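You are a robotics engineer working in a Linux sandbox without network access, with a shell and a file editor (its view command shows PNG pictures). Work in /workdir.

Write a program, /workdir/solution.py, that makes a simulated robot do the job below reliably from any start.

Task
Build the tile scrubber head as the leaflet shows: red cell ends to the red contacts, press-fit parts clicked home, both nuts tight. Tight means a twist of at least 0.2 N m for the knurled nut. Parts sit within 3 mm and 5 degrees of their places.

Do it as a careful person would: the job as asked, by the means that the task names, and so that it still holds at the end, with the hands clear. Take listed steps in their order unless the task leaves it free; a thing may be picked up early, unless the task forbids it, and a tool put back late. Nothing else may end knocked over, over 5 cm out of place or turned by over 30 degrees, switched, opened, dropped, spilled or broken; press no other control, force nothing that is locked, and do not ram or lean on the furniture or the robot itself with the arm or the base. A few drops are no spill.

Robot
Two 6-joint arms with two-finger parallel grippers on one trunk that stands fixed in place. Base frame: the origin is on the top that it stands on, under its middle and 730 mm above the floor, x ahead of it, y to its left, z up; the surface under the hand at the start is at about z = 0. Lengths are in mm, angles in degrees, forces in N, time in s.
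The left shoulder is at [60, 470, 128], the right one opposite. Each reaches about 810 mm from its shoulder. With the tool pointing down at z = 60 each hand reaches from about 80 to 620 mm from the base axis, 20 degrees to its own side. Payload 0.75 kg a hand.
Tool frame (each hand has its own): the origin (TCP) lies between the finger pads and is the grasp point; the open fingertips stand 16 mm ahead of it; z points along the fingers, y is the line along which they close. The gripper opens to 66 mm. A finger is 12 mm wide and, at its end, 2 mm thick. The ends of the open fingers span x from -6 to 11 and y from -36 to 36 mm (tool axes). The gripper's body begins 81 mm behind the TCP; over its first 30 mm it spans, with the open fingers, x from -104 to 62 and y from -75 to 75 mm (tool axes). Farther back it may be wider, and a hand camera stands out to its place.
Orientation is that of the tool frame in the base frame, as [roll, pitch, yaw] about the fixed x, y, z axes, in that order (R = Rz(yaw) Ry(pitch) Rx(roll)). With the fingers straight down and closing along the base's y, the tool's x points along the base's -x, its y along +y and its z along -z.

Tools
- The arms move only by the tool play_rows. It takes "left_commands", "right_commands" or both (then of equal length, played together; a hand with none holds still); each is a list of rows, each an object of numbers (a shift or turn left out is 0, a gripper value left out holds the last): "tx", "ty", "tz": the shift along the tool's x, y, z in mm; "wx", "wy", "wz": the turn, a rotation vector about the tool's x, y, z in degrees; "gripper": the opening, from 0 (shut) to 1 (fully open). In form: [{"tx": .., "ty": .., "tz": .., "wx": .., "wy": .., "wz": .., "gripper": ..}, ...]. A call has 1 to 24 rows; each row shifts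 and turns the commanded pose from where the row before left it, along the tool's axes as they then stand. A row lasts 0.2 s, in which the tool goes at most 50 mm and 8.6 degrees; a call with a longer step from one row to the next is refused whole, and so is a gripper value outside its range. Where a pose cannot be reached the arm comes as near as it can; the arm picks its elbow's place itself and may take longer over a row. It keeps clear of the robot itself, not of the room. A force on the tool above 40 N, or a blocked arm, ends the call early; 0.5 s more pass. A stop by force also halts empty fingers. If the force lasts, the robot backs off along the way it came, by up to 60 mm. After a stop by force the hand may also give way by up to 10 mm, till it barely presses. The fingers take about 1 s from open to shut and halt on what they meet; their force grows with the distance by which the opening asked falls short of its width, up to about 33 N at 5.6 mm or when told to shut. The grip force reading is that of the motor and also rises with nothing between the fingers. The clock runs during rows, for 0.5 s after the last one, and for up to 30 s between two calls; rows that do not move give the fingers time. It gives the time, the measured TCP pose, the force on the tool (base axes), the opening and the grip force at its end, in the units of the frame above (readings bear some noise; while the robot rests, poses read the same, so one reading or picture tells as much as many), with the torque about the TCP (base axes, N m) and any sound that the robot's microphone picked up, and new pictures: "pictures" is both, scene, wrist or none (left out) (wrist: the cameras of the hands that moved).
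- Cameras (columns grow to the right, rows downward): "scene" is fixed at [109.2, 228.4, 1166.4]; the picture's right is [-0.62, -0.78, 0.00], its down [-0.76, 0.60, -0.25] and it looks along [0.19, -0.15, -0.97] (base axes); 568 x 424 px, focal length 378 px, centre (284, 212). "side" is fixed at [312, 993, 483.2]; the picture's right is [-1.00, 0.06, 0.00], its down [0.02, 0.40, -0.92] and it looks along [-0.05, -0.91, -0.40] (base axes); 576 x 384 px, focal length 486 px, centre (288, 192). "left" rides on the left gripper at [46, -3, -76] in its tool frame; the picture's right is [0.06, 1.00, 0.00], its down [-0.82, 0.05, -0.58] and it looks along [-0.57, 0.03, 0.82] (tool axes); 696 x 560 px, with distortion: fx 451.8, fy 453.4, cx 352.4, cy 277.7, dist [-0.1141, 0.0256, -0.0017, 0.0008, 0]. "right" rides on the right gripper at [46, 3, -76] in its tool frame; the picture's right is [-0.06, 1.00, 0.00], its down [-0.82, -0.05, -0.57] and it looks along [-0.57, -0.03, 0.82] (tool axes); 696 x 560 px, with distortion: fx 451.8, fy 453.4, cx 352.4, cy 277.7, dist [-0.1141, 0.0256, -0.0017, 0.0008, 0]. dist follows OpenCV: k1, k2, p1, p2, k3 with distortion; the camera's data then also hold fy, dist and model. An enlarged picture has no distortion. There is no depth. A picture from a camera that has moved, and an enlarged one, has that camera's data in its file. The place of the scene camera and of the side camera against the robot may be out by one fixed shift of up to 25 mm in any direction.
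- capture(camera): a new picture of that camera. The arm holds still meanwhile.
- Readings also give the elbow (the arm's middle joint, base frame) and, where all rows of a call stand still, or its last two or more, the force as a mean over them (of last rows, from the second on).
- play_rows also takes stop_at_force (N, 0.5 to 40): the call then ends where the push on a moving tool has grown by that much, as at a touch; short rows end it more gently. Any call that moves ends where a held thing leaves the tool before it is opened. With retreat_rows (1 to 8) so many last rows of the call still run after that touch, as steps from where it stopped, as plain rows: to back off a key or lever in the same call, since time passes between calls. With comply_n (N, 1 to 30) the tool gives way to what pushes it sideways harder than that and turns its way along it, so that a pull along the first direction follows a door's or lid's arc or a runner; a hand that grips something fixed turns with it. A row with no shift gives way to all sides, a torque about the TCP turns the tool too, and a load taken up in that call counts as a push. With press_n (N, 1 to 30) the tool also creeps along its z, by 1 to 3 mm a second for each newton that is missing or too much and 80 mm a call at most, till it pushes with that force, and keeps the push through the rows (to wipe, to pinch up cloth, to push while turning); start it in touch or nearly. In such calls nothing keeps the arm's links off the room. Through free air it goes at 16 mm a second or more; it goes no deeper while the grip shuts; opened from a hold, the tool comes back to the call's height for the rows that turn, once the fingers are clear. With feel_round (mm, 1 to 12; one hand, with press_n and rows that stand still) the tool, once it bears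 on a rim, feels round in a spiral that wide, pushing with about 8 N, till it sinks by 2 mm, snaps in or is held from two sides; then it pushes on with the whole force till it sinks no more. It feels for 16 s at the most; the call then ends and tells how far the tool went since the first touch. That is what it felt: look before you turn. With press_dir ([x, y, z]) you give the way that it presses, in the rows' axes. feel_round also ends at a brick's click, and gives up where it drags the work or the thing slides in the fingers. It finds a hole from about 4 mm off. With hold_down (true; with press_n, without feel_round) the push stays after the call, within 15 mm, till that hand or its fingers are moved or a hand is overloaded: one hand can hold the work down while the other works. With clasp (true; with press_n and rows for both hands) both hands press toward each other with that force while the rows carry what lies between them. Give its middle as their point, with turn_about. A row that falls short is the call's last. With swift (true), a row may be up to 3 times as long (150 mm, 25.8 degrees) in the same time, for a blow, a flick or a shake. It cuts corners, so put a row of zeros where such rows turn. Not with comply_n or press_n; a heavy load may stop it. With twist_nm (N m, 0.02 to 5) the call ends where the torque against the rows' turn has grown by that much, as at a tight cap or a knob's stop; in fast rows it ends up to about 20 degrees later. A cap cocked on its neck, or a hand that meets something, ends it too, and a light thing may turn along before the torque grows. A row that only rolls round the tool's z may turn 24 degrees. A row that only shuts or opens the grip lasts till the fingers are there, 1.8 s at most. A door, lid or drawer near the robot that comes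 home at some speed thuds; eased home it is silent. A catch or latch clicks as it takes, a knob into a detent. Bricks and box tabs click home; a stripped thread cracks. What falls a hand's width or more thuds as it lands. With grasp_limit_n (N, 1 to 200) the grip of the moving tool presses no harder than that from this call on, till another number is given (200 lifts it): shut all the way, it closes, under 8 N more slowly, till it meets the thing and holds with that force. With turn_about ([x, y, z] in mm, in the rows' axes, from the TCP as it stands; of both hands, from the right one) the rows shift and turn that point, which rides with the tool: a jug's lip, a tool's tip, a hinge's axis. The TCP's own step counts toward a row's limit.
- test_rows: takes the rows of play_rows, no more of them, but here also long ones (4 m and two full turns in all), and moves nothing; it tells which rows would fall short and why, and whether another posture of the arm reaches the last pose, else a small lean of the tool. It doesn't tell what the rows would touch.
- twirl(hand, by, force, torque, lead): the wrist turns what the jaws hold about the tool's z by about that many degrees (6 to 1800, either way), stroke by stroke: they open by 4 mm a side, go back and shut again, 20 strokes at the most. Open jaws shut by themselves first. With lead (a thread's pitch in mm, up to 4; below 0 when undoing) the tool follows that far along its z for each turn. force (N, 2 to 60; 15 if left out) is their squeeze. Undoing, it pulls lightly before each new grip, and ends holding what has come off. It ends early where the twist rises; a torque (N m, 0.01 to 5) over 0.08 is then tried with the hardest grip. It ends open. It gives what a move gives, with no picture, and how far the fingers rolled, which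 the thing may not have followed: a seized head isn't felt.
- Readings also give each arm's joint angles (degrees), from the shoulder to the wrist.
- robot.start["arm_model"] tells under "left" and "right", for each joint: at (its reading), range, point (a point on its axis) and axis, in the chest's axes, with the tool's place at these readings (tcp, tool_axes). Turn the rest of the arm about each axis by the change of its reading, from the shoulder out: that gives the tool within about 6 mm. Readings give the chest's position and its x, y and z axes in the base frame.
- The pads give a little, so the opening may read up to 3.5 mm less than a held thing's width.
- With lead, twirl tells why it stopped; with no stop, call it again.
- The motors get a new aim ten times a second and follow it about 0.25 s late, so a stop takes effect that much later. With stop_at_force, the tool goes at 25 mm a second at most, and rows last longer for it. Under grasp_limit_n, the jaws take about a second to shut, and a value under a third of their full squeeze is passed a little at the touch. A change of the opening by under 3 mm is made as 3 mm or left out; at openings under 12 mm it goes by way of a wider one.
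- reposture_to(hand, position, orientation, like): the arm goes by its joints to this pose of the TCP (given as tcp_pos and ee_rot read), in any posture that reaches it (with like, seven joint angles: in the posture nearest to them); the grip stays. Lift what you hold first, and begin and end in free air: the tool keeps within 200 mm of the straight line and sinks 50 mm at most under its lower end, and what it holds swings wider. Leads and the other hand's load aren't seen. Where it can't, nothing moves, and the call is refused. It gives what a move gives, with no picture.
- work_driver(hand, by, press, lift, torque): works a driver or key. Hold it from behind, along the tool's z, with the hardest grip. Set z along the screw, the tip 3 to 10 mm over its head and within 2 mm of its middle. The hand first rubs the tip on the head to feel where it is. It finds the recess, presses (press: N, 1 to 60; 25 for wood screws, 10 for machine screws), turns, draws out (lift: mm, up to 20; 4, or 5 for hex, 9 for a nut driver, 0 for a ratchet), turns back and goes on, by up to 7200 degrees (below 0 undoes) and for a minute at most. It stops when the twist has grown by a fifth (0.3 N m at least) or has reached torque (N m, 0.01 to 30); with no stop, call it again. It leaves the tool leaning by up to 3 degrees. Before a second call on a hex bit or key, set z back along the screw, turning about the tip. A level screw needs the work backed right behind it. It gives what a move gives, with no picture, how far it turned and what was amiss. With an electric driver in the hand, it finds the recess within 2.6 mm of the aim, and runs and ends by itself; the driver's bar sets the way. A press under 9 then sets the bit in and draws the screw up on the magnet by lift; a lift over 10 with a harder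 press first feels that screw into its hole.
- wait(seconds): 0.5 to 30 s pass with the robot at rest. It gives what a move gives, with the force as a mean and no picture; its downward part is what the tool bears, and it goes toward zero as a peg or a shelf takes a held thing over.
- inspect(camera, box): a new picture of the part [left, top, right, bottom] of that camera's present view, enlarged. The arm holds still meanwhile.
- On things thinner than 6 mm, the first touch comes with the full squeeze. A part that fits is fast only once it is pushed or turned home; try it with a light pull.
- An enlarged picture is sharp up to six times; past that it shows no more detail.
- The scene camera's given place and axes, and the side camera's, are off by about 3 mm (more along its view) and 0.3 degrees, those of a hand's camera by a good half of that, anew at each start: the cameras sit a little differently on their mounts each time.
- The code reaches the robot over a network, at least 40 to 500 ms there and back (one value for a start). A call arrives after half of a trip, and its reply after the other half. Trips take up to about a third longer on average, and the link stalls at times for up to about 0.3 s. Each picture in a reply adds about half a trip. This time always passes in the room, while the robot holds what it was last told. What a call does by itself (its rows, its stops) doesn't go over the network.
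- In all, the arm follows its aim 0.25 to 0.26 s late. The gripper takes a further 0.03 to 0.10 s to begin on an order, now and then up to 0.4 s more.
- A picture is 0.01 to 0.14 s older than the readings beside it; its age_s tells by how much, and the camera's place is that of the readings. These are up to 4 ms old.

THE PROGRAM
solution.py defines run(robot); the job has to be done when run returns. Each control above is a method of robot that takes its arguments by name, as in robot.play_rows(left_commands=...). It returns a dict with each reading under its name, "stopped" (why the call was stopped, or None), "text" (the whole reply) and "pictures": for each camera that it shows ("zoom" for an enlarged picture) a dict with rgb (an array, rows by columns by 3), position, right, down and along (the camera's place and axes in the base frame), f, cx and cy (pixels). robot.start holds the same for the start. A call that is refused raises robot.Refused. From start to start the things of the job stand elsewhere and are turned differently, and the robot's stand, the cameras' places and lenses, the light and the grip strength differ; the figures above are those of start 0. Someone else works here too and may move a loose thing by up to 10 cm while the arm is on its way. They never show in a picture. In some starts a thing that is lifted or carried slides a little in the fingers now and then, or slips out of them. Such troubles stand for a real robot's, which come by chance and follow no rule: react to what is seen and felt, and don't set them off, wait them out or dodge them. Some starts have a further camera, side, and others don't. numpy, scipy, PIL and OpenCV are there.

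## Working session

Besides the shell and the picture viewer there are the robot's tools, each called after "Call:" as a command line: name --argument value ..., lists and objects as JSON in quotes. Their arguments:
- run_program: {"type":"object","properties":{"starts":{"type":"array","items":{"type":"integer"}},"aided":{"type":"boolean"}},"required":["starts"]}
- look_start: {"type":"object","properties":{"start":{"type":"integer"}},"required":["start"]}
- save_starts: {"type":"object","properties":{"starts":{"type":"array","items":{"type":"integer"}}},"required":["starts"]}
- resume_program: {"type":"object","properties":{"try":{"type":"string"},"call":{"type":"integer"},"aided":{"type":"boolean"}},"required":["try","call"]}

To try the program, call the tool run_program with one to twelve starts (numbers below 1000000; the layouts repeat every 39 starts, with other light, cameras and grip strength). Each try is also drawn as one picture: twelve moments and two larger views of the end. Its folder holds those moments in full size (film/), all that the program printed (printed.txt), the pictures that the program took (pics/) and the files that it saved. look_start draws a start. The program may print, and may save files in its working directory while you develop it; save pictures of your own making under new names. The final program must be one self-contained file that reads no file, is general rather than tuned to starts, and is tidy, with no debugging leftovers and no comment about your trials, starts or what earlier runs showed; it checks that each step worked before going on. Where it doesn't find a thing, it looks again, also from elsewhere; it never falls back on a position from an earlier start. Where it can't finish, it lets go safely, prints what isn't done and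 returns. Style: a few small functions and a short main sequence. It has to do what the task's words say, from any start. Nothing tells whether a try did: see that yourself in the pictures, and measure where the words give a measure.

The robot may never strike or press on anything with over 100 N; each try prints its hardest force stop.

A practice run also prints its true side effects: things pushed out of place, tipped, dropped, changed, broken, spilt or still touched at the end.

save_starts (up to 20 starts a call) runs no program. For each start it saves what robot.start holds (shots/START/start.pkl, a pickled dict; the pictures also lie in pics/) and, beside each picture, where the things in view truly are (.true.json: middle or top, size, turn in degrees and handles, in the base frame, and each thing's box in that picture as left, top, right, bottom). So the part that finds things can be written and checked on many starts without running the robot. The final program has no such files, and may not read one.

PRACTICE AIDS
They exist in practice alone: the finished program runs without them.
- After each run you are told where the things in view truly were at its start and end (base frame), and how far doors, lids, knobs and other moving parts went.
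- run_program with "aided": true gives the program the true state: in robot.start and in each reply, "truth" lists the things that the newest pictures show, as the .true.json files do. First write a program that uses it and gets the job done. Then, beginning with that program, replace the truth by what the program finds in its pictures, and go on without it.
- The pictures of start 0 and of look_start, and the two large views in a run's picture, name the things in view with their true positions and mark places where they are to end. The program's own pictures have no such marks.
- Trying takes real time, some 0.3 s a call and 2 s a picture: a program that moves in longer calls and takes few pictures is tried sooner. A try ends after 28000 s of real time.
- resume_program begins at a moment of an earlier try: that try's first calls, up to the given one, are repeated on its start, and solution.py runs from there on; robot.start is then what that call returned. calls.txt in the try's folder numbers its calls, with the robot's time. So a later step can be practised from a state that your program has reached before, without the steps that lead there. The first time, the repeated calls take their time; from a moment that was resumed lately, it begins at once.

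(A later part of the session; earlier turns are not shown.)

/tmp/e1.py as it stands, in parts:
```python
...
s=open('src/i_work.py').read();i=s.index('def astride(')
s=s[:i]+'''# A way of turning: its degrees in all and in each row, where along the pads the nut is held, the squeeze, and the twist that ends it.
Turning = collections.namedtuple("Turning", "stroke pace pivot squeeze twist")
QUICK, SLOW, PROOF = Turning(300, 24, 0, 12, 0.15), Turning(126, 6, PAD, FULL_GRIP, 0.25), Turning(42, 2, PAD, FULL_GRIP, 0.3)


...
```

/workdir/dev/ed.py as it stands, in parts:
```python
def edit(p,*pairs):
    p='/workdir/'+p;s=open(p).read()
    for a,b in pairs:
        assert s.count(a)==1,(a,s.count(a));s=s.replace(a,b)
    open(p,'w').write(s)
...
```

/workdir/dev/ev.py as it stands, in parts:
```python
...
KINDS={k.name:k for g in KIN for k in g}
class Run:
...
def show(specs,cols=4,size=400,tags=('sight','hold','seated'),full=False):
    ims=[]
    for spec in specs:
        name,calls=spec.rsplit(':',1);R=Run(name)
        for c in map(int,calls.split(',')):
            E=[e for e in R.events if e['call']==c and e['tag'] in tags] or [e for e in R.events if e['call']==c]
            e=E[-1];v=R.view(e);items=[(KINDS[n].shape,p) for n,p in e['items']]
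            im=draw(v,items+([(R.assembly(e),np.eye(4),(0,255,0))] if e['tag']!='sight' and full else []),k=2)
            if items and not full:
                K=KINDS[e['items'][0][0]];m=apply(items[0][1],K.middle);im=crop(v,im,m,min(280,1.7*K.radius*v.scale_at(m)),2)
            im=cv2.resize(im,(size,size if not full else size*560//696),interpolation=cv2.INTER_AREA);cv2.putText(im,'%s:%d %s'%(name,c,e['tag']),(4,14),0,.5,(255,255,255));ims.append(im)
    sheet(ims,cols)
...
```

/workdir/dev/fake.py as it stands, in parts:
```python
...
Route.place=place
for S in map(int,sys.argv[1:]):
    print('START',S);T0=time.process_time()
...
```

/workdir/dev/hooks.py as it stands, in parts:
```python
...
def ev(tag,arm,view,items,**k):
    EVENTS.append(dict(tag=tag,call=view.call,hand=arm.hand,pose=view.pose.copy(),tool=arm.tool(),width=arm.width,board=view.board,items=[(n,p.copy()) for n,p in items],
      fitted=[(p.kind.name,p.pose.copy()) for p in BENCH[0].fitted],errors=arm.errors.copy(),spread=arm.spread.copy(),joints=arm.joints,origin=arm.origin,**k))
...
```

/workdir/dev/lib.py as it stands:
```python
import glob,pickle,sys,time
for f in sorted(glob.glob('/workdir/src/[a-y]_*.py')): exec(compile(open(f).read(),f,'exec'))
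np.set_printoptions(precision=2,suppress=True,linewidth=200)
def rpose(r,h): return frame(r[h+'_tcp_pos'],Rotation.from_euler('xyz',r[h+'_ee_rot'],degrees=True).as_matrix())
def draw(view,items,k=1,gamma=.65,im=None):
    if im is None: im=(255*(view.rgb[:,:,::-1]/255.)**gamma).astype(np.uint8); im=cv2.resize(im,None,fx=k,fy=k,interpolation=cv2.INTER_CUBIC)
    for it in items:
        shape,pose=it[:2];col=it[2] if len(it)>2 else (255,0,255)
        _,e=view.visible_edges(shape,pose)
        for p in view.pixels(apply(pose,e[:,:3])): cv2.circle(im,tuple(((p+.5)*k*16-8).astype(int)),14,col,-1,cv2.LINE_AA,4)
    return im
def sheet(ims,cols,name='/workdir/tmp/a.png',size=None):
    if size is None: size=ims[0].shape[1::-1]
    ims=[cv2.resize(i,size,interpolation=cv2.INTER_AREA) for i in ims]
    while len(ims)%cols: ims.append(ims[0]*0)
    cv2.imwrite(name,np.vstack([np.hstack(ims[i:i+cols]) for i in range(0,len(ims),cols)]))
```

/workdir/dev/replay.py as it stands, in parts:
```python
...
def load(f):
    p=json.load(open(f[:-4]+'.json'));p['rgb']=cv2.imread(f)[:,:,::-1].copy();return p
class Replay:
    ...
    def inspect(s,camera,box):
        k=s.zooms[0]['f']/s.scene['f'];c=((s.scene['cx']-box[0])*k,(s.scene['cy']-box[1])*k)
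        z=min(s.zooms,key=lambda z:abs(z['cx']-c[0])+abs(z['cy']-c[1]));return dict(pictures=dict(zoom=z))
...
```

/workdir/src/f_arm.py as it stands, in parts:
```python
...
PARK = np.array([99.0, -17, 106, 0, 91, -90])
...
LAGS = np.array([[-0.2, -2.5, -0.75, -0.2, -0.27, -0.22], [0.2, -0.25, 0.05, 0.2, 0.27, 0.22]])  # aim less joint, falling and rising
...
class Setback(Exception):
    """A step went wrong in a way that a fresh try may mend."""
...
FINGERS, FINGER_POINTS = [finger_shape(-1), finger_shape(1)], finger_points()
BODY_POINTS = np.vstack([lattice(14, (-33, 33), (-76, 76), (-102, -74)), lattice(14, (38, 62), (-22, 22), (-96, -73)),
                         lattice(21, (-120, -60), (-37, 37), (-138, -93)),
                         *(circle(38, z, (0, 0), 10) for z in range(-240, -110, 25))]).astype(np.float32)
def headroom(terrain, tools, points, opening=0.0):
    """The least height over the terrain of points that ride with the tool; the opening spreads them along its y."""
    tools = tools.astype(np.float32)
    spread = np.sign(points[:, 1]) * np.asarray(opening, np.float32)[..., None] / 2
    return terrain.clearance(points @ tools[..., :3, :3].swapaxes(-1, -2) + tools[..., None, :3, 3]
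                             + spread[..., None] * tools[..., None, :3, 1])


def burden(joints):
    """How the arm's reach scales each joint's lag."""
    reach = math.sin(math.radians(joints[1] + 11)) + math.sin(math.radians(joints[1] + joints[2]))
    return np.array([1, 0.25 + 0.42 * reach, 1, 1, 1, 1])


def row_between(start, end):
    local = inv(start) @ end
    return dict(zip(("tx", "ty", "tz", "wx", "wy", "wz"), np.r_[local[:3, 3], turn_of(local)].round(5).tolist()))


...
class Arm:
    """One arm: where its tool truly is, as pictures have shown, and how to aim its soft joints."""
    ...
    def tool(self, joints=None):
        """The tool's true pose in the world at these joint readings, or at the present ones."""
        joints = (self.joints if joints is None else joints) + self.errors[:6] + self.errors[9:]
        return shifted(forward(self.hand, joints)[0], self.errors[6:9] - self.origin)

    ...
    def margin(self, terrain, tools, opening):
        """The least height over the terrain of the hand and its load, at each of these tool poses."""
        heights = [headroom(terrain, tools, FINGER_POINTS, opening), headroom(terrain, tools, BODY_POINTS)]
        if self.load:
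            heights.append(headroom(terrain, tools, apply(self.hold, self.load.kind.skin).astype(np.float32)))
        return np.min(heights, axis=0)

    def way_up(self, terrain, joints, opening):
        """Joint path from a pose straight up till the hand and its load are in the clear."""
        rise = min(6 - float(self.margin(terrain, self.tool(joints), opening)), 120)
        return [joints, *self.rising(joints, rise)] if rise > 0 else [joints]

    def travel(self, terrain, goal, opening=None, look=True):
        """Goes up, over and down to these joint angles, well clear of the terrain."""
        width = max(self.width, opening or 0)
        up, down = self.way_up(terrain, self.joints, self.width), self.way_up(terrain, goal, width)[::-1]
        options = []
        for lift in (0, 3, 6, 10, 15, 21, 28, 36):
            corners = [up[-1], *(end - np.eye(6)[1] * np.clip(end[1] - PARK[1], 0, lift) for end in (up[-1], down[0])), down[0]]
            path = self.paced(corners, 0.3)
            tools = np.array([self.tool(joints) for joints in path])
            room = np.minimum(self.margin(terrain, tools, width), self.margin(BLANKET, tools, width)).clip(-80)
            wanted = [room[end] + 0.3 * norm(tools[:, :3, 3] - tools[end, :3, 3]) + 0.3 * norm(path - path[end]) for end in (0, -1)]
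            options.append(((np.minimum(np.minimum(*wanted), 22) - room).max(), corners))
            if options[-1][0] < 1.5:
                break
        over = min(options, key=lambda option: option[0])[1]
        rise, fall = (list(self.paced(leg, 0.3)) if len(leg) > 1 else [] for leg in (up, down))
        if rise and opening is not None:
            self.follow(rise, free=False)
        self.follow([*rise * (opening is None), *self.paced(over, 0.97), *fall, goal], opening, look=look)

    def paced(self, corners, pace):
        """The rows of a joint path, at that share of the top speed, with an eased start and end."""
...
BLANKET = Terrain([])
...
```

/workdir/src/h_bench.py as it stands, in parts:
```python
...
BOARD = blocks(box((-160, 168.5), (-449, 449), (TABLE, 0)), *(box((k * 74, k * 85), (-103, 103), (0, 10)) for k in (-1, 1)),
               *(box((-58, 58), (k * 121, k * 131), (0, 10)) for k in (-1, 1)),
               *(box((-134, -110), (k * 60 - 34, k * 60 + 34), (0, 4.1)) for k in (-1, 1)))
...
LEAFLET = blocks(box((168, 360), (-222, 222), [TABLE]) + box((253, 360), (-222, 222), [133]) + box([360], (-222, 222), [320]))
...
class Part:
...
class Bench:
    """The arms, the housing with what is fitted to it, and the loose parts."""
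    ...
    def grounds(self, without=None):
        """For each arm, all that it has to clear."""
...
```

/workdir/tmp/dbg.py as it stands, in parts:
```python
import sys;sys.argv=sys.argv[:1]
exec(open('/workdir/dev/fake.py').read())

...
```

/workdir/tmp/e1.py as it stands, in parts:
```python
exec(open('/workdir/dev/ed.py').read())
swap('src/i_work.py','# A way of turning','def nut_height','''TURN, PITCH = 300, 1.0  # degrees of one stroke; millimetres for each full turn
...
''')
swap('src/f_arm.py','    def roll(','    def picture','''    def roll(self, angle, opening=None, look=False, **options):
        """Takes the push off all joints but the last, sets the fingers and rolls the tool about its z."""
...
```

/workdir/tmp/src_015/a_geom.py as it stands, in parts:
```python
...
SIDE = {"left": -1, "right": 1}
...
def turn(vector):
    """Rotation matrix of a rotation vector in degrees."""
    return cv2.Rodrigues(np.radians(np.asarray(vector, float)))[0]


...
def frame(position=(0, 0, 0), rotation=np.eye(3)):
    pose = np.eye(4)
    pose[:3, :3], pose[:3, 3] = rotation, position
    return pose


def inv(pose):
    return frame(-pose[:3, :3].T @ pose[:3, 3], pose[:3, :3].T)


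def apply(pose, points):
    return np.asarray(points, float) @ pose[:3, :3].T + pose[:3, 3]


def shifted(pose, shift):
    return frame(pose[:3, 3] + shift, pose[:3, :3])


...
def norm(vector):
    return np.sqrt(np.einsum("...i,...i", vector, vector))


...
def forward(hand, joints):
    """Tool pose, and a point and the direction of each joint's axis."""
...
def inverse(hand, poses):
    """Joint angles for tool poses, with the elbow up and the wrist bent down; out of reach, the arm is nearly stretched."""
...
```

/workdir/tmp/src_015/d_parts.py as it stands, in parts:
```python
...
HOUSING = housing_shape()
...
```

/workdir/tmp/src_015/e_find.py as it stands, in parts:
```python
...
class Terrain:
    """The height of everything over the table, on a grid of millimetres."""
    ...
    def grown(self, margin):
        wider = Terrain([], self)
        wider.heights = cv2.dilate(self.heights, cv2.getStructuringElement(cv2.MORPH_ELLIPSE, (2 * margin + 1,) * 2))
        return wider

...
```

View /workdir/tmp/a.png

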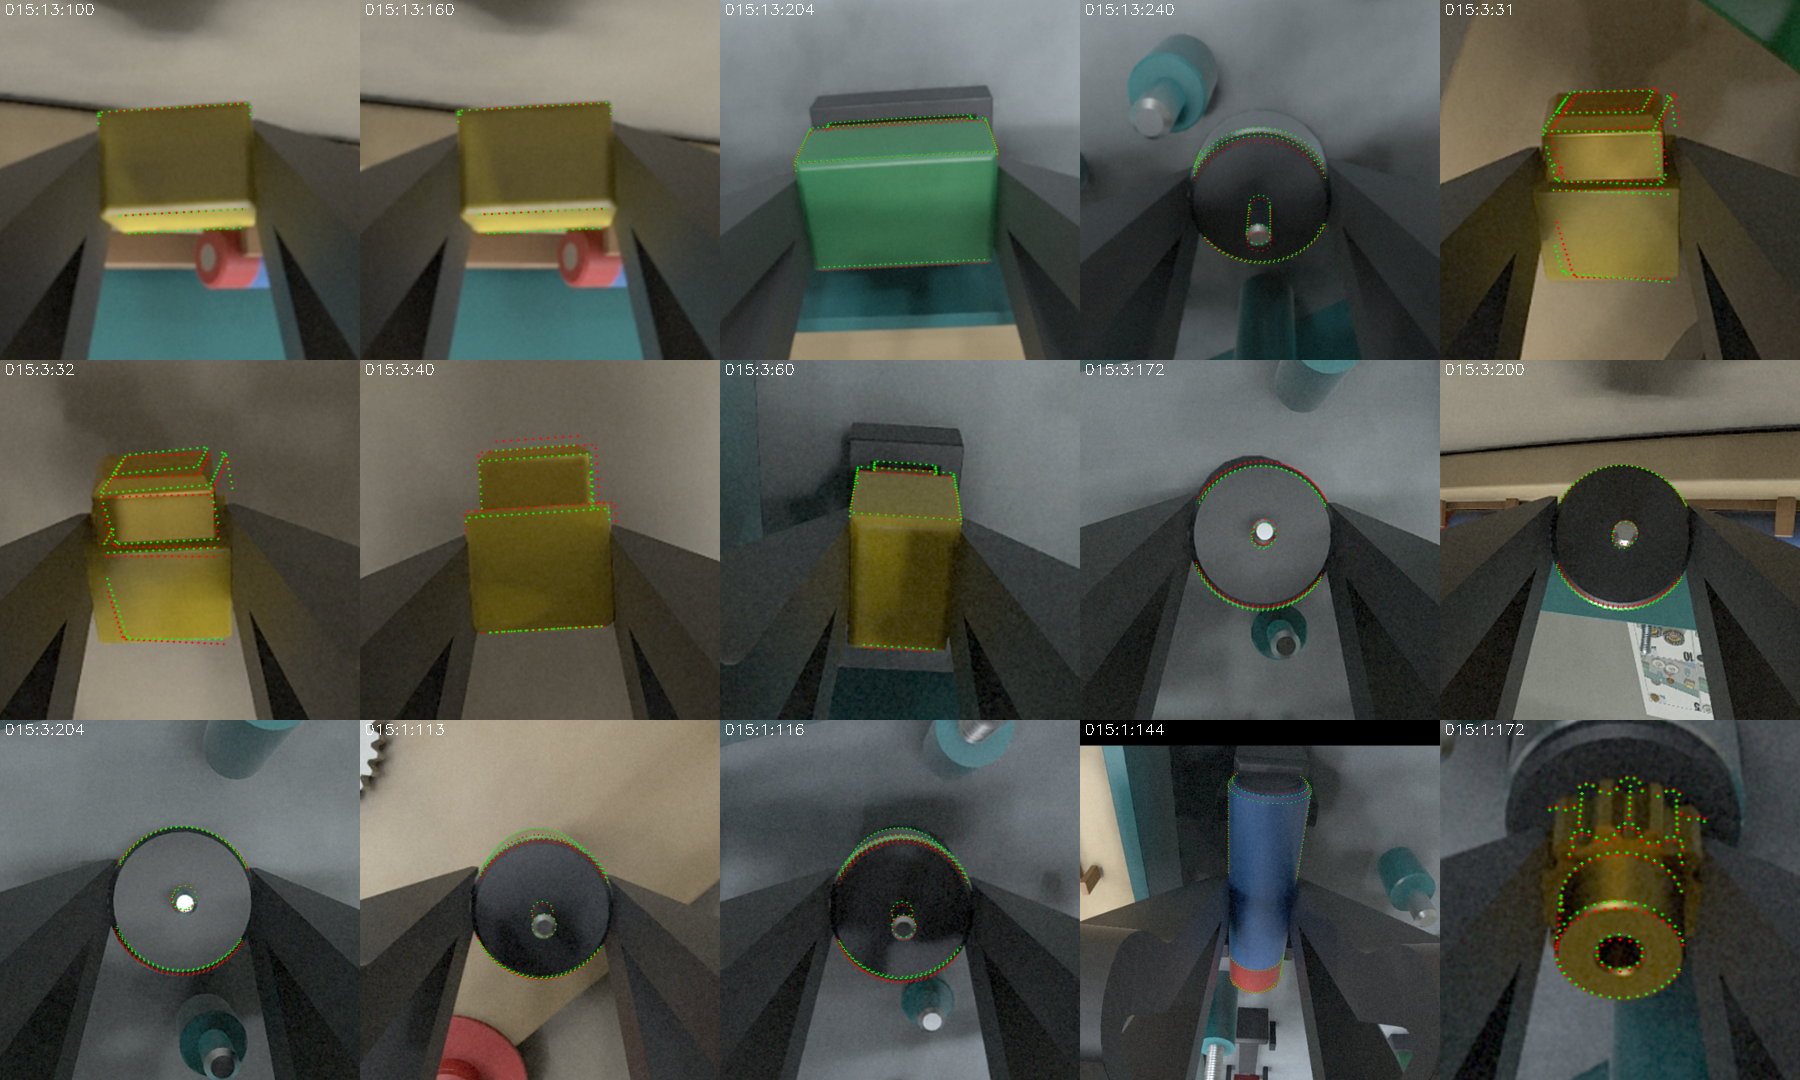

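```bash
cd /workdir && sed -i "s/            e=E\[-1\];v=R.view(e)/            if not E: continue\n            e=E[-1];v=R.view(e)/" dev/ev.py && python3 - <<'E'
import pickle,numpy as np
L=pickle.load(open('/workdir/runs/015_start3/log.pkl','rb'))
for c in range(120,175):
    r=L['calls'][c-1][2];T=[(t['name'],t['centre'],t.get('yaw'),t.get('tilt')) for t in r.get('truth',[]) if t['name'] in('control module','fuse')]
    if T and c in (124,127,128,129,130,138,139,140,141,142,171): print(c,T)
for c in (136,137,138): print(c,L['calls'][c-1][1],'\n',L['calls'][c-1][2]['text'][:700].replace('\n',' | '))
E
python3 dev/ev.py 015:3:62,79,100,128,129,171 full
```

```text
124 [('control module', [440.0, -50.0, 82.0], -90.0, 2), ('fuse', [447.0, 110.0, 50.0], 99.0, 90)]
127 [('control module', [439.0, -50.0, 62.0], -90.0, 1), ('fuse', [447.0, 110.0, 50.0], 99.0, 90)]
128 [('control module', [439.0, -50.0, 62.0], -91.0, 1), ('fuse', [447.0, 110.0, 50.0], 99.0, 90)]
129 [('control module', [439.0, -50.0, 62.0], -91.0, 1), ('fuse', [447.0, 110.0, 50.0], 99.0, 90)]
130 [('control module', [439.0, -50.0, 62.0], -91.0, 1), ('fuse', [447.0, 110.0, 50.0], 99.0, 90)]
138 [('control module', [438.0, -51.0, 57.0], -90.0, 1), ('fuse', [446.0, 109.0, 50.0], 99.0, 90)]
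139 [('control module', [438.0, -51.0, 57.0], -90.0, 1), ('fuse', [446.0, 109.0, 50.0], 99.0, 90)]
140 [('control module', [438.0, -51.0, 57.0], -90.0, 1), ('fuse', [446.0, 109.0, 50.0], 99.0, 90)]
141 [('control module', [438.0, -51.0, 57.0], -90.0, 1), ('fuse', [446.0, 109.0, 50.0], 99.0, 90)]
142 [('control module', [438.0, -51.0, 57.0], -90.0, 1), ('fuse', [446.0, 109.0, 50.0], 99.0, 90)]
171 [('control module', [444.0, -51.0, 67.0], -91.0, 6), ('fuse', [368.0, 111.0, 53.0], 88.0, 95)]
136 {'right_commands': [{'tx': -3.51094, 'ty': 0.535, 'tz': -13.93877, 'wx': -0.02003, 'wy': -1.8633, 'wz': -0.02044}, {'tx': -0.88983, 'ty': 0.12449, 'tz': -2.9836, 'wx': -0.00259, 'wy': -0.41525, 'wz': -0.00419}, {'tx': 0.04899, 'ty': -0.00829, 'tz': 0.49524, 'wx': 0.0029, 'wy': 0.05048, 'wz': 0.00056}], 'pictures': 'none'} 
 time: 361.3 | left_tcp_pos: [18.6, 207.8, 242.3] | left_ee_rot: [179.4, -0.2, -9.2] | left_contact_force: [-0.2, -0.4, 0.2] | left_moment: [-0.04, -0.04, 0.01] | left_gripper_width: 43.5 | left_finger_force: 0.1 | left_joint angles: [99.1, -18.1, 0.0, 106.1, -0.2, 91.3, -90.2] | left_elbow: [66.1, 505.8, 431.9] | right_tcp_pos: [444.3, -55.1, 88.7] | right_ee_rot: [179.1, 2.2, -136.4] | right_contact_force: [-10.8, -11.5, 10.8] | right_moment: [0.33, -0.34, -0.02] | right_gripper_width: 0.0 | right_finger_force: 25.8 | right_joint angles: [46.9, 46.2, 0.0, 44.7, 0.8, 86.9, 3.2] | right_elbow: [236.0, -281.9, 293.0] | right joints allow a turn about the tool's z of: [170.0, -170.0] | chest position: [0.0, -0.0, 128.0] | chest axe
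137 {'right_commands': [{'tx': 11.46438, 'ty': -0.93713, 'tz': 34.98325, 'wx': 0.18026, 'wy': 4.82, 'wz': 0.05225}, {'tx': 2.53972, 'ty': -0.23515, 'tz': 9.27929, 'wx': 0.04725, 'wy': 1.25558, 'wz': 0.01471}, {'tx': 0.03624, 'ty': -0.00847, 'tz': 0.4887, 'wx': 0.00287, 'wy': 0.05048, 'wz': 0.00066}], 'pictures': 'none'} 
 time: 362.5 | left_tcp_pos: [18.6, 207.8, 242.3] | left_ee_rot: [179.4, -0.2, -9.2] | left_contact_force: [-2.0, -1.7, 0.9] | left_moment: [0.08, -0.04, 0.04] | left_gripper_width: 43.5 | left_finger_force: 0.1 | left_joint angles: [99.1, -18.1, 0.0, 106.1, -0.2, 91.3, -90.2] | left_elbow: [66.1, 505.8, 431.9] | right_tcp_pos: [443.6, -53.8, 87.6] | right_ee_rot: [178.9, 2.4, -136.2] | right_contact_force: [0.1, 0.0, -0.5] | right_moment: [0.17, -0.2, 0.0] | right_gripper_width: 0.2 | right_finger_force: 0.3 | right_joint angles: [47.0, 46.2, 0.0, 44.8, 1.0, 86.6, 3.1] | right_elbow: [235.8, -281.0, 292.9] | right joints allow a turn about the tool's z of: [170.0, -170.0] | chest position: [0.0, -0.0, 128.0] | chest axes: [[1.0,
138 {'right_commands': [{'tx': -1.39924, 'ty': 0.20738, 'tz': -8.42267, 'wx': -0.02577, 'wy': -0.91192, 'wz': -0.05286}, {'tx': -1.40634, 'ty': 0.20353, 'tz': -8.42865, 'wx': -0.02541, 'wy': -0.91194, 'wz': -0.05242}, {'tx': 0.0, 'ty': 0.0, 'tz': 0.0, 'wx': 0.0, 'wy': 0.0, 'wz': 0.0}, {'tx': -1.72537, 'ty': 0.24624, 'tz': -9.48739, 'wx': -0.05634, 'wy': -1.02897, 'wz': -0.01759}, {'tx': -0.56972, 'ty': 0.12723, 'tz': -5.88248, 'wx': -0.01462, 'wy': -0.25713, 'wz': -0.01495}, {'tx': 1.96862, 'ty': -0.35968, 'tz': 15.7824, 'wx': 0.08713, 'wy': 1.59921, 'wz': 0.02558}, {'tx': 0.06171, 'ty': 0.07213, 'tz': -4.52401, 'wx': 0.02081, 'wy': 0.40006, 'wz': -0.01992}, {'tx': -0.32883, 'ty': 0.15393, 'tz': -8.47656, 'wx': -0.00012, 'wy': 0.00023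, 'wz': -0.02766}, {'tx': -0.13584, 'ty': 0.06279, 'tz': -3.51087, 'wx': 0.0002, 'wy': 8e-05, 'wz': -0.0119}, {'tx': 0.0, 'ty': 0.0, 'tz': 0.0, 'wx': 0.0, 'wy': 0.0, 'wz': 0.0}], 'pictures': 'wrist', 'grasp_limit_n': 200} 
 time: 365.2 | left_tcp_pos: [18.7, 207.8, 242.3] | left_ee_rot: [179.4, -0.2, -9.2] | left_contact_force: [-1.1, -1.1, 1.7] | left_moment: [0.08, -0.06, 0.01] | left_gripper_width: 43.5 | left_finger_force: 0.0 | left_joint angles: [99.1, -18.1, 0.0, 106.2, -0.2, 91.3, -90.2] | left_elbow: [66.1, 505.8, 431.9] | right_tcp_pos: [444.6, -54.1, 122.7] | right_ee_rot: [179.1, 3.7, -136.2] | right_contact_force: [-17.3, -18.5, -6.9] | right_moment: [0.22, -0.33, -0.03] | right_gripper_width: 0.0 | right_finger_force: 0.0 | right_joint angles: [47.0, 45.1, 0.0, 40.2, 0.7, 91.0, 3.1] | right_elbow: [234.0, -284.0, 298.1] | right joints allow a turn about the tool's z of: [170.0, -170.0] | chest position: [0.0, -0.0, 128.0] | chest axes
```

View /workdir/tmp/a.png

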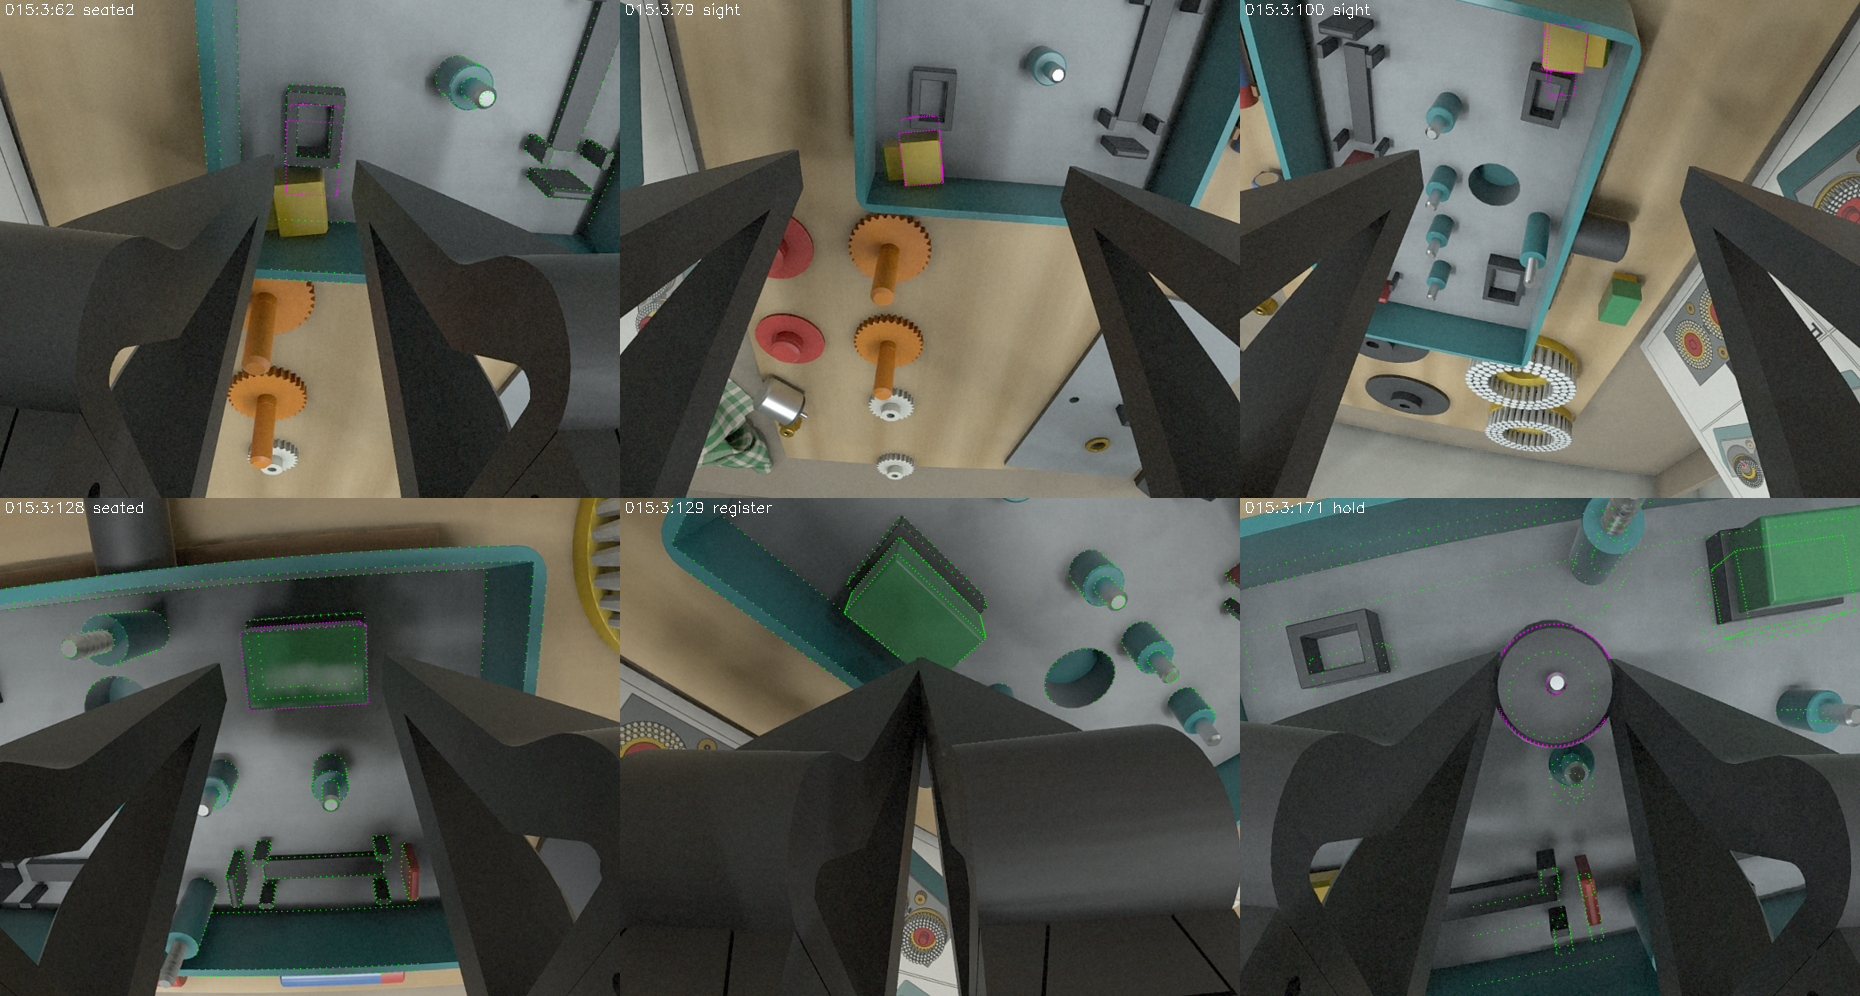

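```bash
cd /workdir && python3 - <<'E'
import pickle,numpy as np
L=pickle.load(open('/workdir/runs/015_start3/log.pkl','rb'))
for c in range(139,172):
    n,k,r=L['calls'][c-1];T=[(t['name'][:6],t['centre'],t.get('tilt')) for t in r.get('truth',[]) if t['name'] in('control module','fuse','motor')]
    print(c,n[:5],len(k.get('left_commands',[])),len(k.get('right_commands',[])),r['time'],r['left_tcp_pos'],r['left_contact_force'],r.get('heard'),T if c in(143,148,150,152,154,160,164,169) else '')
E
ls runs/015_start3/film | head -20; tail -5 runs/015_start3/printed.txt
```

```text
139 play_ 0 24 372.0 [18.8, 207.9, 242.2] [0.3, -0.8, 1.3] None 
140 play_ 0 7 374.0 [18.8, 207.9, 242.2] [-0.3, -0.8, 0.5] None 
141 repos 0 0 374.9 [18.1, 205.3, 237.4] [1.3, 1.3, 3.4] None 
142 repos 0 0 375.8 [18.1, 205.1, 237.1] [1.5, 1.7, 3.1] None 
143 play_ 24 0 381.3 [519.8, 354.2, 97.8] [2.0, -0.4, 5.0] None [('motor', [543.0, 337.0, 31.0], 90), ('contro', [438.0, -51.0, 57.0], 1), ('fuse', [446.0, 109.0, 50.0], 90)]
144 play_ 6 0 387.1 [543.6, 330.7, 60.3] [-10.4, 2.9, 2.3] None 
145 play_ 1 0 388.4 [543.8, 330.3, 60.2] [-10.3, 3.3, 1.0] None 
146 play_ 5 0 390.0 [544.3, 330.8, 41.3] [1.7, -0.3, 4.9] None 
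147 play_ 1 0 391.1 [544.3, 331.1, 40.7] [1.7, -1.3, 5.0] None 
148 play_ 8 0 393.4 [543.2, 331.3, 58.8] [1.4, -1.1, -9.0] None [('motor', [542.0, 337.0, 49.0], 90), ('contro', [438.0, -51.0, 57.0], 1), ('fuse', [446.0, 109.0, 50.0], 90)]
149 play_ 24 0 399.3 [178.8, 53.5, 84.3] [-0.2, 16.3, -1.0] None 
150 play_ 4 0 400.8 [178.3, 61.2, 35.1] [0.0, 16.5, 1.0] None [('motor', [170.0, 54.0, 34.0], 80), ('contro', [444.0, -51.0, 67.0], 6), ('fuse', [368.0, 111.0, 53.0], 95)]
151 play_ 7 0 403.1 [177.8, 61.7, 18.7] [-2.0, -3.3, 6.4] None 
152 play_ 9 0 405.8 [177.1, 62.3, 35.5] [0.2, 1.7, -7.3] None [('motor', [166.0, 58.0, 14.0], 90), ('contro', [444.0, -51.0, 67.0], 6), ('fuse', [368.0, 111.0, 53.0], 95)]
153 play_ 4 0 407.7 [176.7, 62.7, 50.9] [0.7, 1.1, -7.4] None 
154 play_ 14 0 411.2 [188.4, 59.6, 105.7] [4.1, -16.0, 0.1] None [('motor', [166.0, 58.0, 14.0], 90), ('contro', [444.0, -51.0, 67.0], 6), ('fuse', [368.0, 111.0, 53.0], 95)]
155 play_ 22 0 417.4 [174.5, 66.7, 46.8] [-0.2, -1.6, 6.1] None 
156 play_ 1 0 418.6 [174.3, 67.4, 44.9] [-1.4, 5.5, 2.7] None 
157 play_ 4 0 420.1 [174.7, 67.7, 24.7] [1.4, -2.9, 5.0] None 
158 play_ 1 0 421.2 [174.9, 67.9, 24.2] [0.3, 0.7, 8.5] None 
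159 play_ 9 0 423.6 [174.7, 69.1, 45.1] [1.0, -0.3, -9.1] None 
160 play_ 16 0 427.9 [193.8, 64.4, 35.1] [-2.3, 7.4, 2.1] None [('motor', [183.0, 66.0, 25.0], 89), ('contro', [444.0, -51.0, 67.0], 6), ('fuse', [368.0, 111.0, 53.0], 95)]
161 play_ 9 0 430.7 [192.9, 66.6, 23.8] [0.1, 1.7, 15.1] None 
162 play_ 9 0 433.3 [192.4, 67.4, 41.5] [-0.3, -0.2, -7.6] None 
163 play_ 3 0 434.9 [192.5, 67.2, 42.3] [1.4, -1.4, -7.2] None 
164 play_ 18 0 439.1 [141.1, 91.7, 71.4] [2.9, 2.4, 3.1] None [('motor', [185.0, 73.0, 14.0], 90), ('contro', [444.0, -51.0, 67.0], 6), ('fuse', [368.0, 111.0, 53.0], 95)]
165 play_ 6 0 442.1 [180.3, 77.1, 45.2] [-0.5, 9.1, 4.6] None 
166 play_ 1 0 443.4 [180.6, 76.8, 44.8] [0.6, 7.0, 3.4] None 
167 play_ 4 0 444.8 [178.6, 77.6, 27.1] [1.2, -0.5, 5.2] None 
168 play_ 1 0 445.9 [178.7, 78.1, 26.4] [1.1, 3.4, 5.3] None 
169 play_ 8 0 448.1 [179.2, 78.5, 48.7] [-0.5, -0.7, -9.7] None [('motor', [185.0, 74.0, 36.0], 90), ('contro', [444.0, -51.0, 67.0], 6), ('fuse', [368.0, 111.0, 53.0], 95)]
170 play_ 24 0 454.0 [384.7, 33.9, 169.1] [-6.3, 12.1, -1.8] None 
171 play_ 8 0 456.2 [417.9, 28.9, 88.9] [-6.2, 9.7, 0.9] None 
00_0s.png
01_51s.png
02_94s.png
03_122s.png
04_153s.png
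05_191s.png
06_318s.png
07_399s.png
08_494s.png
09_619s.png
10_858s.png
11_958s.png
Setback: the part has swung in the fingers
Setback: no hand can take the part where it lies
Setback: no hand can take the part where it lies
Setback: no hand can take the part where it lies
All parts are fitted and both nuts are tight.
```

```bash
cd /workdir && cat > tmp/t7.py <<'E'
__name__='x'
exec(open('/workdir/dev/ev.py').read())
name,c0,c1=sys.argv[1],int(sys.argv[2]),int(sys.argv[3])
R=Run(name);e=[e for e in R.events if e['call']<c0 and e['tag']=='hold'][-1];h=e['hand'];kind=KINDS[e['items'][0][0]];hold=inv(e['tool'])@e['items'][0][1]
# commanded pose from the last reposture
i=max(i for i in range(c0) if R.calls[i][0]=='reposture_to' and R.calls[i][1]['hand']==h);k=R.calls[i][1]
T=frame(k['position'],Rotation.from_euler('xyz',k['orientation'],degrees=True).as_matrix())
ter=Terrain([(BOARD,np.eye(4)),(HOUSING,np.eye(4))]+[(KINDS[n].rough,p) for n,p in e['fitted']]).grown(6)
for j in range(i+1,c1):
    n,k,r=R.calls[j]
    for row in k.get(h+'_commands',[]):
        T=T@frame([row.get(a,0) for a in('tx','ty','tz')],turn(np.array([row.get(a,0) for a in('wx','wy','wz')])))
        if j+1>=c0:
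            q=inverse(h,T);q=q-LAGS.mean(0)*burden(q);W=shifted(forward(h,q+e['errors'][:6])[0],e['errors'][6:9]-e['origin'])
            print(j+1,q.round(),W[:3,3].round(),'fing %.0f body %.0f load %.0f'%(headroom(ter,W,FINGER_POINTS,27),headroom(ter,W,BODY_POINTS),headroom(ter,W,apply(hold,kind.skin).astype(np.float32))))
    if j+1>=c0: print('  reply',r['time'],r[h+'_joint angles'],[x for x in r['text'].split('\n') if 'row' in x or 'slow' in x or 'long' in x][:2])
E
python3 tmp/t7.py 015:3 149 150 | cut -c1-200
```

```text
149 [  6.  18. 111.  66.  28. -91.] [148. 329.  49.] fing 32 body 56 load 25
149 [  6.  16. 111.  66.  28. -91.] [149. 329.  64.] fing 47 body 68 load 40
149 [  6.  12. 111.  66.  28. -91.] [151. 329.  97.] fing 80 body 95 load 73
149 [  7.   8. 110.  65.  28. -91.] [151. 323. 137.] fing 119 body 128 load 112
149 [  7.   9. 110.  65.  28. -91.] [151. 323. 126.] fing 108 body 119 load 101
149 [ 11.  11. 109.  61.  32. -89.] [137. 286. 118.] fing 100 body 115 load 93
149 [ 15.  12. 107.  56.  35. -86.] [120. 251. 111.] fing 93 body 113 load 88
149 [ 19.  13. 105.  51.  38. -84.] [100. 219. 104.] fing 86 body 111 load 81
149 [ 23.  14. 104.  46.  42. -81.] [ 77. 190.  97.] fing 79 body 110 load 72
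149 [ 27.  15. 102.  42.  45. -79.] [ 53. 165.  89.] fing 71 body 108 load 63
149 [ 31.  17. 100.  37.  49. -76.] [ 27. 144.  81.] fing 57 body 107 load -1
149 [ 35.  18.  98.  32.  52. -74.] [  2. 127.  73.] fing -2 body 106 load -14
149 [ 39.  19.  96.  26.  56. -71.] [-24. 113.  65.] fing -11 body 80 load -7
149 [ 44.  20.  94.  21.  60. -68.] [-48. 102.  59.] fing -17 body 64 load -24
149 [ 48.  22.  92.  16.  64. -66.] [-71.  93.  53.] fing -6 body 53 load -36
149 [ 53.  23.  90.  10.  67. -63.] [-93.  87.  49.] fing -28 body 55 load -21
149 [ 57.  24.  88.   5.  71. -60.] [-112.   81.   46.] fing 6 body 56 load 11
149 [ 62.  25.  86.  -1.  75. -57.] [-130.   77.   46.] fing 25 body 52 load 11
149 [ 67.  27.  84.  -7.  79. -54.] [-147.   72.   47.] fing 27 body 60 load 14
149 [ 72.  28.  82. -12.  83. -51.] [-163.   67.   52.] fing 36 body 105 load 22
149 [ 77.  30.  80. -18.  88. -48.] [-178.   61.   58.] fing 43 body 112 load 31
149 [ 81.  31.  78. -24.  92. -46.] [-194.   54.   68.] fing 70 body 104 load 57
149 [ 86.  32.  76. -30.  96. -43.] [-212.   46.   79.] fing 81 body 96 load 70
149 [ 88.  36.  75. -32.  97. -41.] [-220.   45.   60.] fing 63 body 65 load 53
  reply 399.3 [87.9, 35.0, 0.0, 75.5, -31.4, 96.7, -41.7] []
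150 [ 88.  41.  75. -32.  97. -41.] [-220.   50.   27.] fing 31 body 26 load 21
150 [ 88.  43.  75. -32.  97. -41.] [-220.   54.   11.] fing 15 body 6 load 5
150 [ 88.  43.  75. -32.  97. -41.] [-220.   54.   11.] fing 15 body 6 load 5
150 [ 88.  43.  75. -32.  97. -41.] [-220.   54.   11.] fing 15 body 6 load 5
  reply 400.8 [88.0, 42.0, 0.0, 75.2, -31.6, 97.1, -41.6] []
```

View /workdir/runs/015_start3/film/07_399s.png

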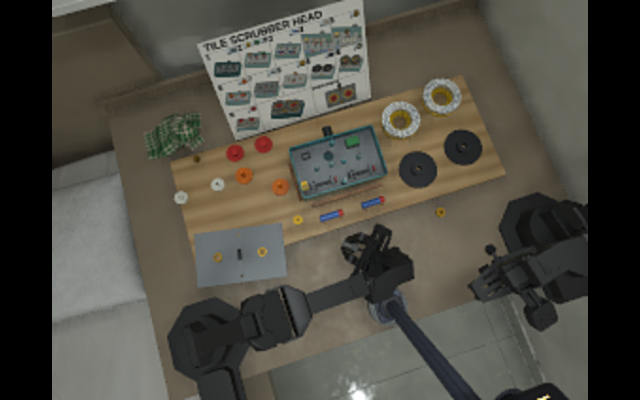

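```bash
cd /workdir && cat > tmp/t8.py <<'E'
__name__='x'
exec(open('/workdir/dev/ev.py').read())
R=Run('015:3');e=[e for e in R.events if e['call']==148 and e['tag']=='hold'][-1];h=e['hand'];kind=KINDS[e['items'][0][0]]
sc=[s for s in R.scenes if 'loose' in s and s['call']<148][-1]
d=pickle.load(open('/workdir/tmp/survey3.pkl','rb'))
b=Bench.__new__(Bench);b.origin=e['origin'];b.leaflet=LEAFLET,d[0];b.seats=[];b.loose=[Part(KINDS[n],p) for n,p in sc['loose'] if n not in('motor','control module')]
b.arms=[]
for hh in SIDE:
    a=Arm.__new__(Arm);a.hand=hh;a.side=SIDE[hh];a.origin=e['origin'];b.arms.append(a)
a=b.arms[0];a.errors=e['errors'];a.joints=e['joints'];a.width=e['width'];a.load=Part(kind,None);a.hold=inv(e['tool'])@e['items'][0][1]
terrain=b.grounds()[a].roomy;goal=np.array([88,42.5,75.2,-31.6,97.1,-41.6]);self=a;width=a.width
up, down = self.way_up(terrain, self.joints, self.width), self.way_up(terrain, goal, width)[::-1]
print(len(up),len(down),up[-1],down[0])
for lift in (0, 3, 6, 10, 15, 21, 28, 36):
    corners = [up[-1], *(end - np.eye(6)[1] * np.clip(end[1] - PARK[1], 0, lift) for end in (up[-1], down[0])), down[0]]
    path = self.paced(corners, 0.3)
    tools = np.array([self.tool(joints) for joints in path])
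    room = np.minimum(self.margin(terrain, tools, width), self.margin(BLANKET, tools, width)).clip(-80)
    wanted = [room[end] + 0.3 * norm(tools[:, :3, 3] - tools[end, :3, 3]) + 0.3 * norm(path - path[end]) for end in (0, -1)]
    v=(np.minimum(np.minimum(*wanted), 22) - room);i=v.argmax();print(lift,'%.0f'%v.max(),i,len(v),tools[i,:3,3]+e['origin'],path[i],'fing %.0f body %.0f'%(headroom(terrain,tools[i],FINGER_POINTS,27),headroom(terrain,tools[i],BODY_POINTS)))
E
python3 tmp/t8.py
```

```text
1 3 [  6.21  18.74 110.95  65.8   27.99 -91.33] [ 88.    42.49  75.2  -31.6   97.11 -41.61]
0 102 21 62 [398.23 142.23  15.58] [ 33.29  26.6   99.12  33.56  50.87 -74.87] fing -28 body 3
3 102 31 65 [339.2  108.84  23.1 ] [ 44.23  26.78  94.33  20.53  60.12 -68.22] fing -69 body 5
6 84 35 68 [327.31 100.09  43.1 ] [ 47.19  24.64  93.04  17.    62.62 -66.42] fing -28 body 23
10 54 63 71 [181.57  46.19  99.31] [ 86.95  32.18  75.66 -30.34  96.22 -42.25] fing 84 body -621
15 66 66 76 [177.43  43.84 137.35] [ 88.    27.74  75.2  -31.6   97.11 -41.61] fing 121 body -611
21 81 67 81 [181.    48.57 181.34] [ 87.05  21.21  75.61 -30.47  96.32 -42.18] fing 164 body -557
28 99 69 87 [181.53  58.55 231.85] [ 86.77  14.13  75.73 -30.14  96.08 -42.36] fing 213 body -620
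36 102 69 93 [192.66  79.1  280.91] [ 83.08   5.08  77.35 -25.75  92.96 -44.6 ] fing 261 body -536
```

```bash
cd /workdir && python3 - <<'E'
exec(open('/workdir/dev/ed.py').read())
edit('src/f_arm.py',("""        for lift in (0, 3, 6, 10, 15, 21, 28, 36):
            corners = [up[-1], *(end - np.eye(6)[1] * np.clip(end[1] - PARK[1], 0, lift) for end in (up[-1], down[0])), down[0]]
""","""        for swing, lift in itertools.product((0, 6, 14), (0, 3, 6, 10, 15, 21, 28, 36)):
            corners = [up[-1], aloft(up[-1], swing, lift), aloft(down[0], swing, lift), down[0]]
"""),("""        over = min(options, key=lambda option: option[0])[1]
""","""        shortfall, over = min(options, key=lambda option: option[0])
        if shortfall > 20:
            raise Setback("there is no clear way for the arm")
"""),("""def row_between(""","""def aloft(joints, swing, lift):
    \"\"\"These joint angles, with the arm swung away from the trunk and lifted by up to so many degrees.\"\"\"
    return joints - np.r_[np.clip(joints[0] - 60, 0, swing), np.clip(joints[1] - PARK[1], 0, lift), np.zeros(4)]


def row_between("""))
E
cat >> dev/fake_pre.py <<'E'
E
python3 - <<'E'
s=open('/workdir/dev/fake.py').read()
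s=s.replace("for S in map(int","""_min=min;import inspect
src=inspect.cleandoc('\\n'+open('/workdir/src/f_arm.py').read().split('    def travel(')[1].split('    def paced')[0].join(['    def travel(',''])).replace("    if shortfall > 20:","    if shortfall > 1.5 or len(options)>8: print('   SHORTFALL %.0f opts %d'%(shortfall,len(options)),self.hand,self.joints.round(),goal.round())\\n    if shortfall > 20:")
exec(src);Arm.travel=travel
for S in map(int""")
open('/workdir/dev/fake.py','w').write(s)
E
rm dev/fake_pre.py
(python3 dev/fake.py 0 1 2 3 4 > tmp/f1.txt 2>&1 &  python3 dev/fake.py 5 6 7 8 9 > tmp/f2.txt 2>&1; wait); cat tmp/f1.txt tmp/f2.txt | grep -E "START|SHORT|SETBACK|end t|Error|RANGE|ELBOW" | cut -c1-150 | head -60
```

```text
START 0
 end t=906 calls 358 cpu 21
START 1
   SHORTFALL -4 opts 15 left [ 99. -17. 106.  -0.  91. -90.] [ 40.  48.  43.  17.  63. -36.]
   SHORTFALL 0 opts 20 left [ 81.  27.  94. -20.  32.  36.] [ 99. -17. 106.   0.  91. -90.]
   SHORTFALL 0 opts 16 right [ 99. -17. 106.   0.  91. -90.] [ 84.  39.  72. -21. 100. -34.]
   SHORTFALL -2 opts 19 left [ 99. -17. 106.  -0.  91. -90.] [ 74.  42.  50.   7.  86. 103.]
   SHORTFALL 0 opts 15 right [ 99. -17. 106.  -0.  91. -90.] [51. 45. 45.  0. 82. -0.]
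   SHORTFALL 0 opts 19 right [ 99. -17. 106.  -0.  91. -90.] [77. 40. 56. -0. 84.  2.]
   SHORTFALL 0 opts 18 left [60. 49. 33.  0. 69. -0.] [ 99. -17. 106.   0.  91. -90.]
 end t=1007 calls 389 cpu 24
START 2
   SHORTFALL 0 opts 22 left [77. 52. 44.  3. 69. 76.] [ 99. -17. 106.   0.  91. -90.]
   SHORTFALL 0 opts 15 left [ 99. -17. 106.   0.  91. -90.] [51. 45. 45. -0. 84. -0.]
   SHORTFALL 0 opts 16 left [ 99. -17. 106.  -0.  91. -90.] [78. 26. 81. -1. 58.  3.]
   SHORTFALL 0 opts 15 left [50. 47. 36.  0. 85. 90.] [ 99. -17. 106.   0.  91. -90.]
 end t=961 calls 372 cpu 21
START 3
   SHORTFALL -3 opts 18 left [ 99. -17. 106.   0.  91. -90.] [ 76.  41.  52.  -0.  87. 106.]
   SHORTFALL 0 opts 22 left [  6.  18. 111.  65.  27. -90.] [ 88.  42.  74. -31.  97. -41.]
   SHORTFALL 0 opts 10 left [ 88.  42.  74. -31.  97. -42.] [73. 23. 81. -0. 83. -2.]
   SHORTFALL -1 opts 15 left [59. 42. 44.  0. 94. 90.] [ 99. -17. 106.   0.  91. -90.]
   SHORTFALL 0 opts 16 left [ 99. -17. 106.  -0.  91. -90.] [77. 28. 79. -1. 59.  2.]
   SHORTFALL 0 opts 15 left [50. 47. 36.  0. 83. 90.] [ 99. -17. 106.   0.  91. -90.]
 end t=947 calls 368 cpu 23
START 4
   SHORTFALL 0 opts 14 left [ -6.  19. 111.  68.  35. -80.] [ 81.  49.  60. -18. 112. -24.]
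   SHORTFALL 0 opts 14 left [49. 47. 36.  0. 85. 90.] [ 99. -17. 106.   0.  91. -90.]
 end t=861 calls 343 cpu 20
START 5
   SHORTFALL 0 opts 16 right [ 70.  40.  68.  24.  69. -88.] [ 99. -17. 106.   0.  91. -90.]
   SHORTFALL 0 opts 15 left [51. 47. 36.  0. 83. 90.] [ 99. -17. 106.   0.  91. -90.]
 end t=881 calls 343 cpu 20
START 6
  SETBACK motor min() iterable argument is empty
   SHORTFALL 0 opts 15 left [50. 47. 36.  0. 82. 90.] [ 99. -17. 106.   0.  91. -90.]
 end t=808 calls 317 cpu 18
START 7
   SHORTFALL -20 opts 14 left [ 99. -17. 106.  -0.  91. -90.] [ 37.  54.  27.  18.  85. 128.]
   SHORTFALL 0 opts 16 left [  61.   56.   47.   50.   93. -109.] [ 99. -17. 106.   0.  91. -90.]
   SHORTFALL 0 opts 15 right [51. 47. 41. -0. 88. -0.] [ 99. -17. 106.   0.  91. -90.]
   SHORTFALL -1 opts 15 left [ 58.  43.  49.   0.  89. -32.] [ 99. -17. 106.   0.  91. -90.]
   SHORTFALL 0 opts 16 left [ 77.  46.  64.  -8. 107. -13.] [ 99. -17. 106.   0.  91. -90.]
   SHORTFALL 0 opts 19 right [ 99. -17. 106.   0.  91. -90.] [78. 37. 60. -0. 75.  3.]
 end t=877 calls 341 cpu 20
START 8
   SHORTFALL 40 opts 24 left [  -0.   25.  100.   58.   48. -100.] [ 87.  43.  73. -32.  97. -42.]
  SETBACK motor there is no clear way for the arm
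   SHORTFALL 0 opts 15 left [50. 48. 36.  0. 81. 90.] [ 99. -17. 106.   0.  91. -90.]
 end t=771 calls 306 cpu 17
START 9
   SHORTFALL -21 opts 13 left [ 99. -17. 106.  -0.  91. -90.] [ 34.  54.  26.  12.  92. 125.]
   SHORTFALL -2 opts 19 right [ 99. -17. 106.   0.  91. -90.] [ 75.  37.  60.   2.  76. -15.]
   SHORTFALL 0 opts 14 right [49. 48. 40. -6. 88. 49.] [ 99. -17. 106.   0.  91. -90.]
   SHORTFALL 0 opts 15 left [49. 47. 36.  0. 83. 90.] [ 99. -17. 106.   0.  91. -90.]
 end t=833 calls 332 cpu 20
```

```bash
cd /workdir && sed -i 's/itertools.product((0, 6, 14), (0, 3, 6, 10, 15, 21, 28, 36))/itertools.product((0, 8, 18, 32), (0, 3, 6, 10, 15, 21, 28, 36))/' src/f_arm.py && sed -i 's/if shortfall > 1.5 or len(options)>8: print/if shortfall > 1.5 or len(options)>24: print/' dev/fake.py && (python3 dev/fake.py 0 1 2 3 4 > tmp/f1.txt 2>&1 &  python3 dev/fake.py 5 6 7 8 9 > tmp/f2.txt 2>&1; wait); cat tmp/f1.txt tmp/f2.txt | grep -E "START|SHORT|SETBACK|end t|Error|RANGE|ELBOW" | cut -c1-150 | head -60
```

```text
START 0
 end t=906 calls 358 cpu 21
START 1
 end t=1010 calls 389 cpu 23
START 2
 end t=948 calls 370 cpu 20
START 3
 end t=947 calls 368 cpu 23
START 4
 end t=859 calls 342 cpu 19
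START 5
 end t=877 calls 342 cpu 20
START 6
  SETBACK motor min() iterable argument is empty
 end t=810 calls 318 cpu 18
START 7
 end t=886 calls 343 cpu 19
START 8
   SHORTFALL 0 opts 29 left [  -0.   25.  100.   58.   48. -100.] [ 87.  43.  73. -32.  97. -42.]
 end t=815 calls 325 cpu 18
START 9
 end t=840 calls 335 cpu 20
```

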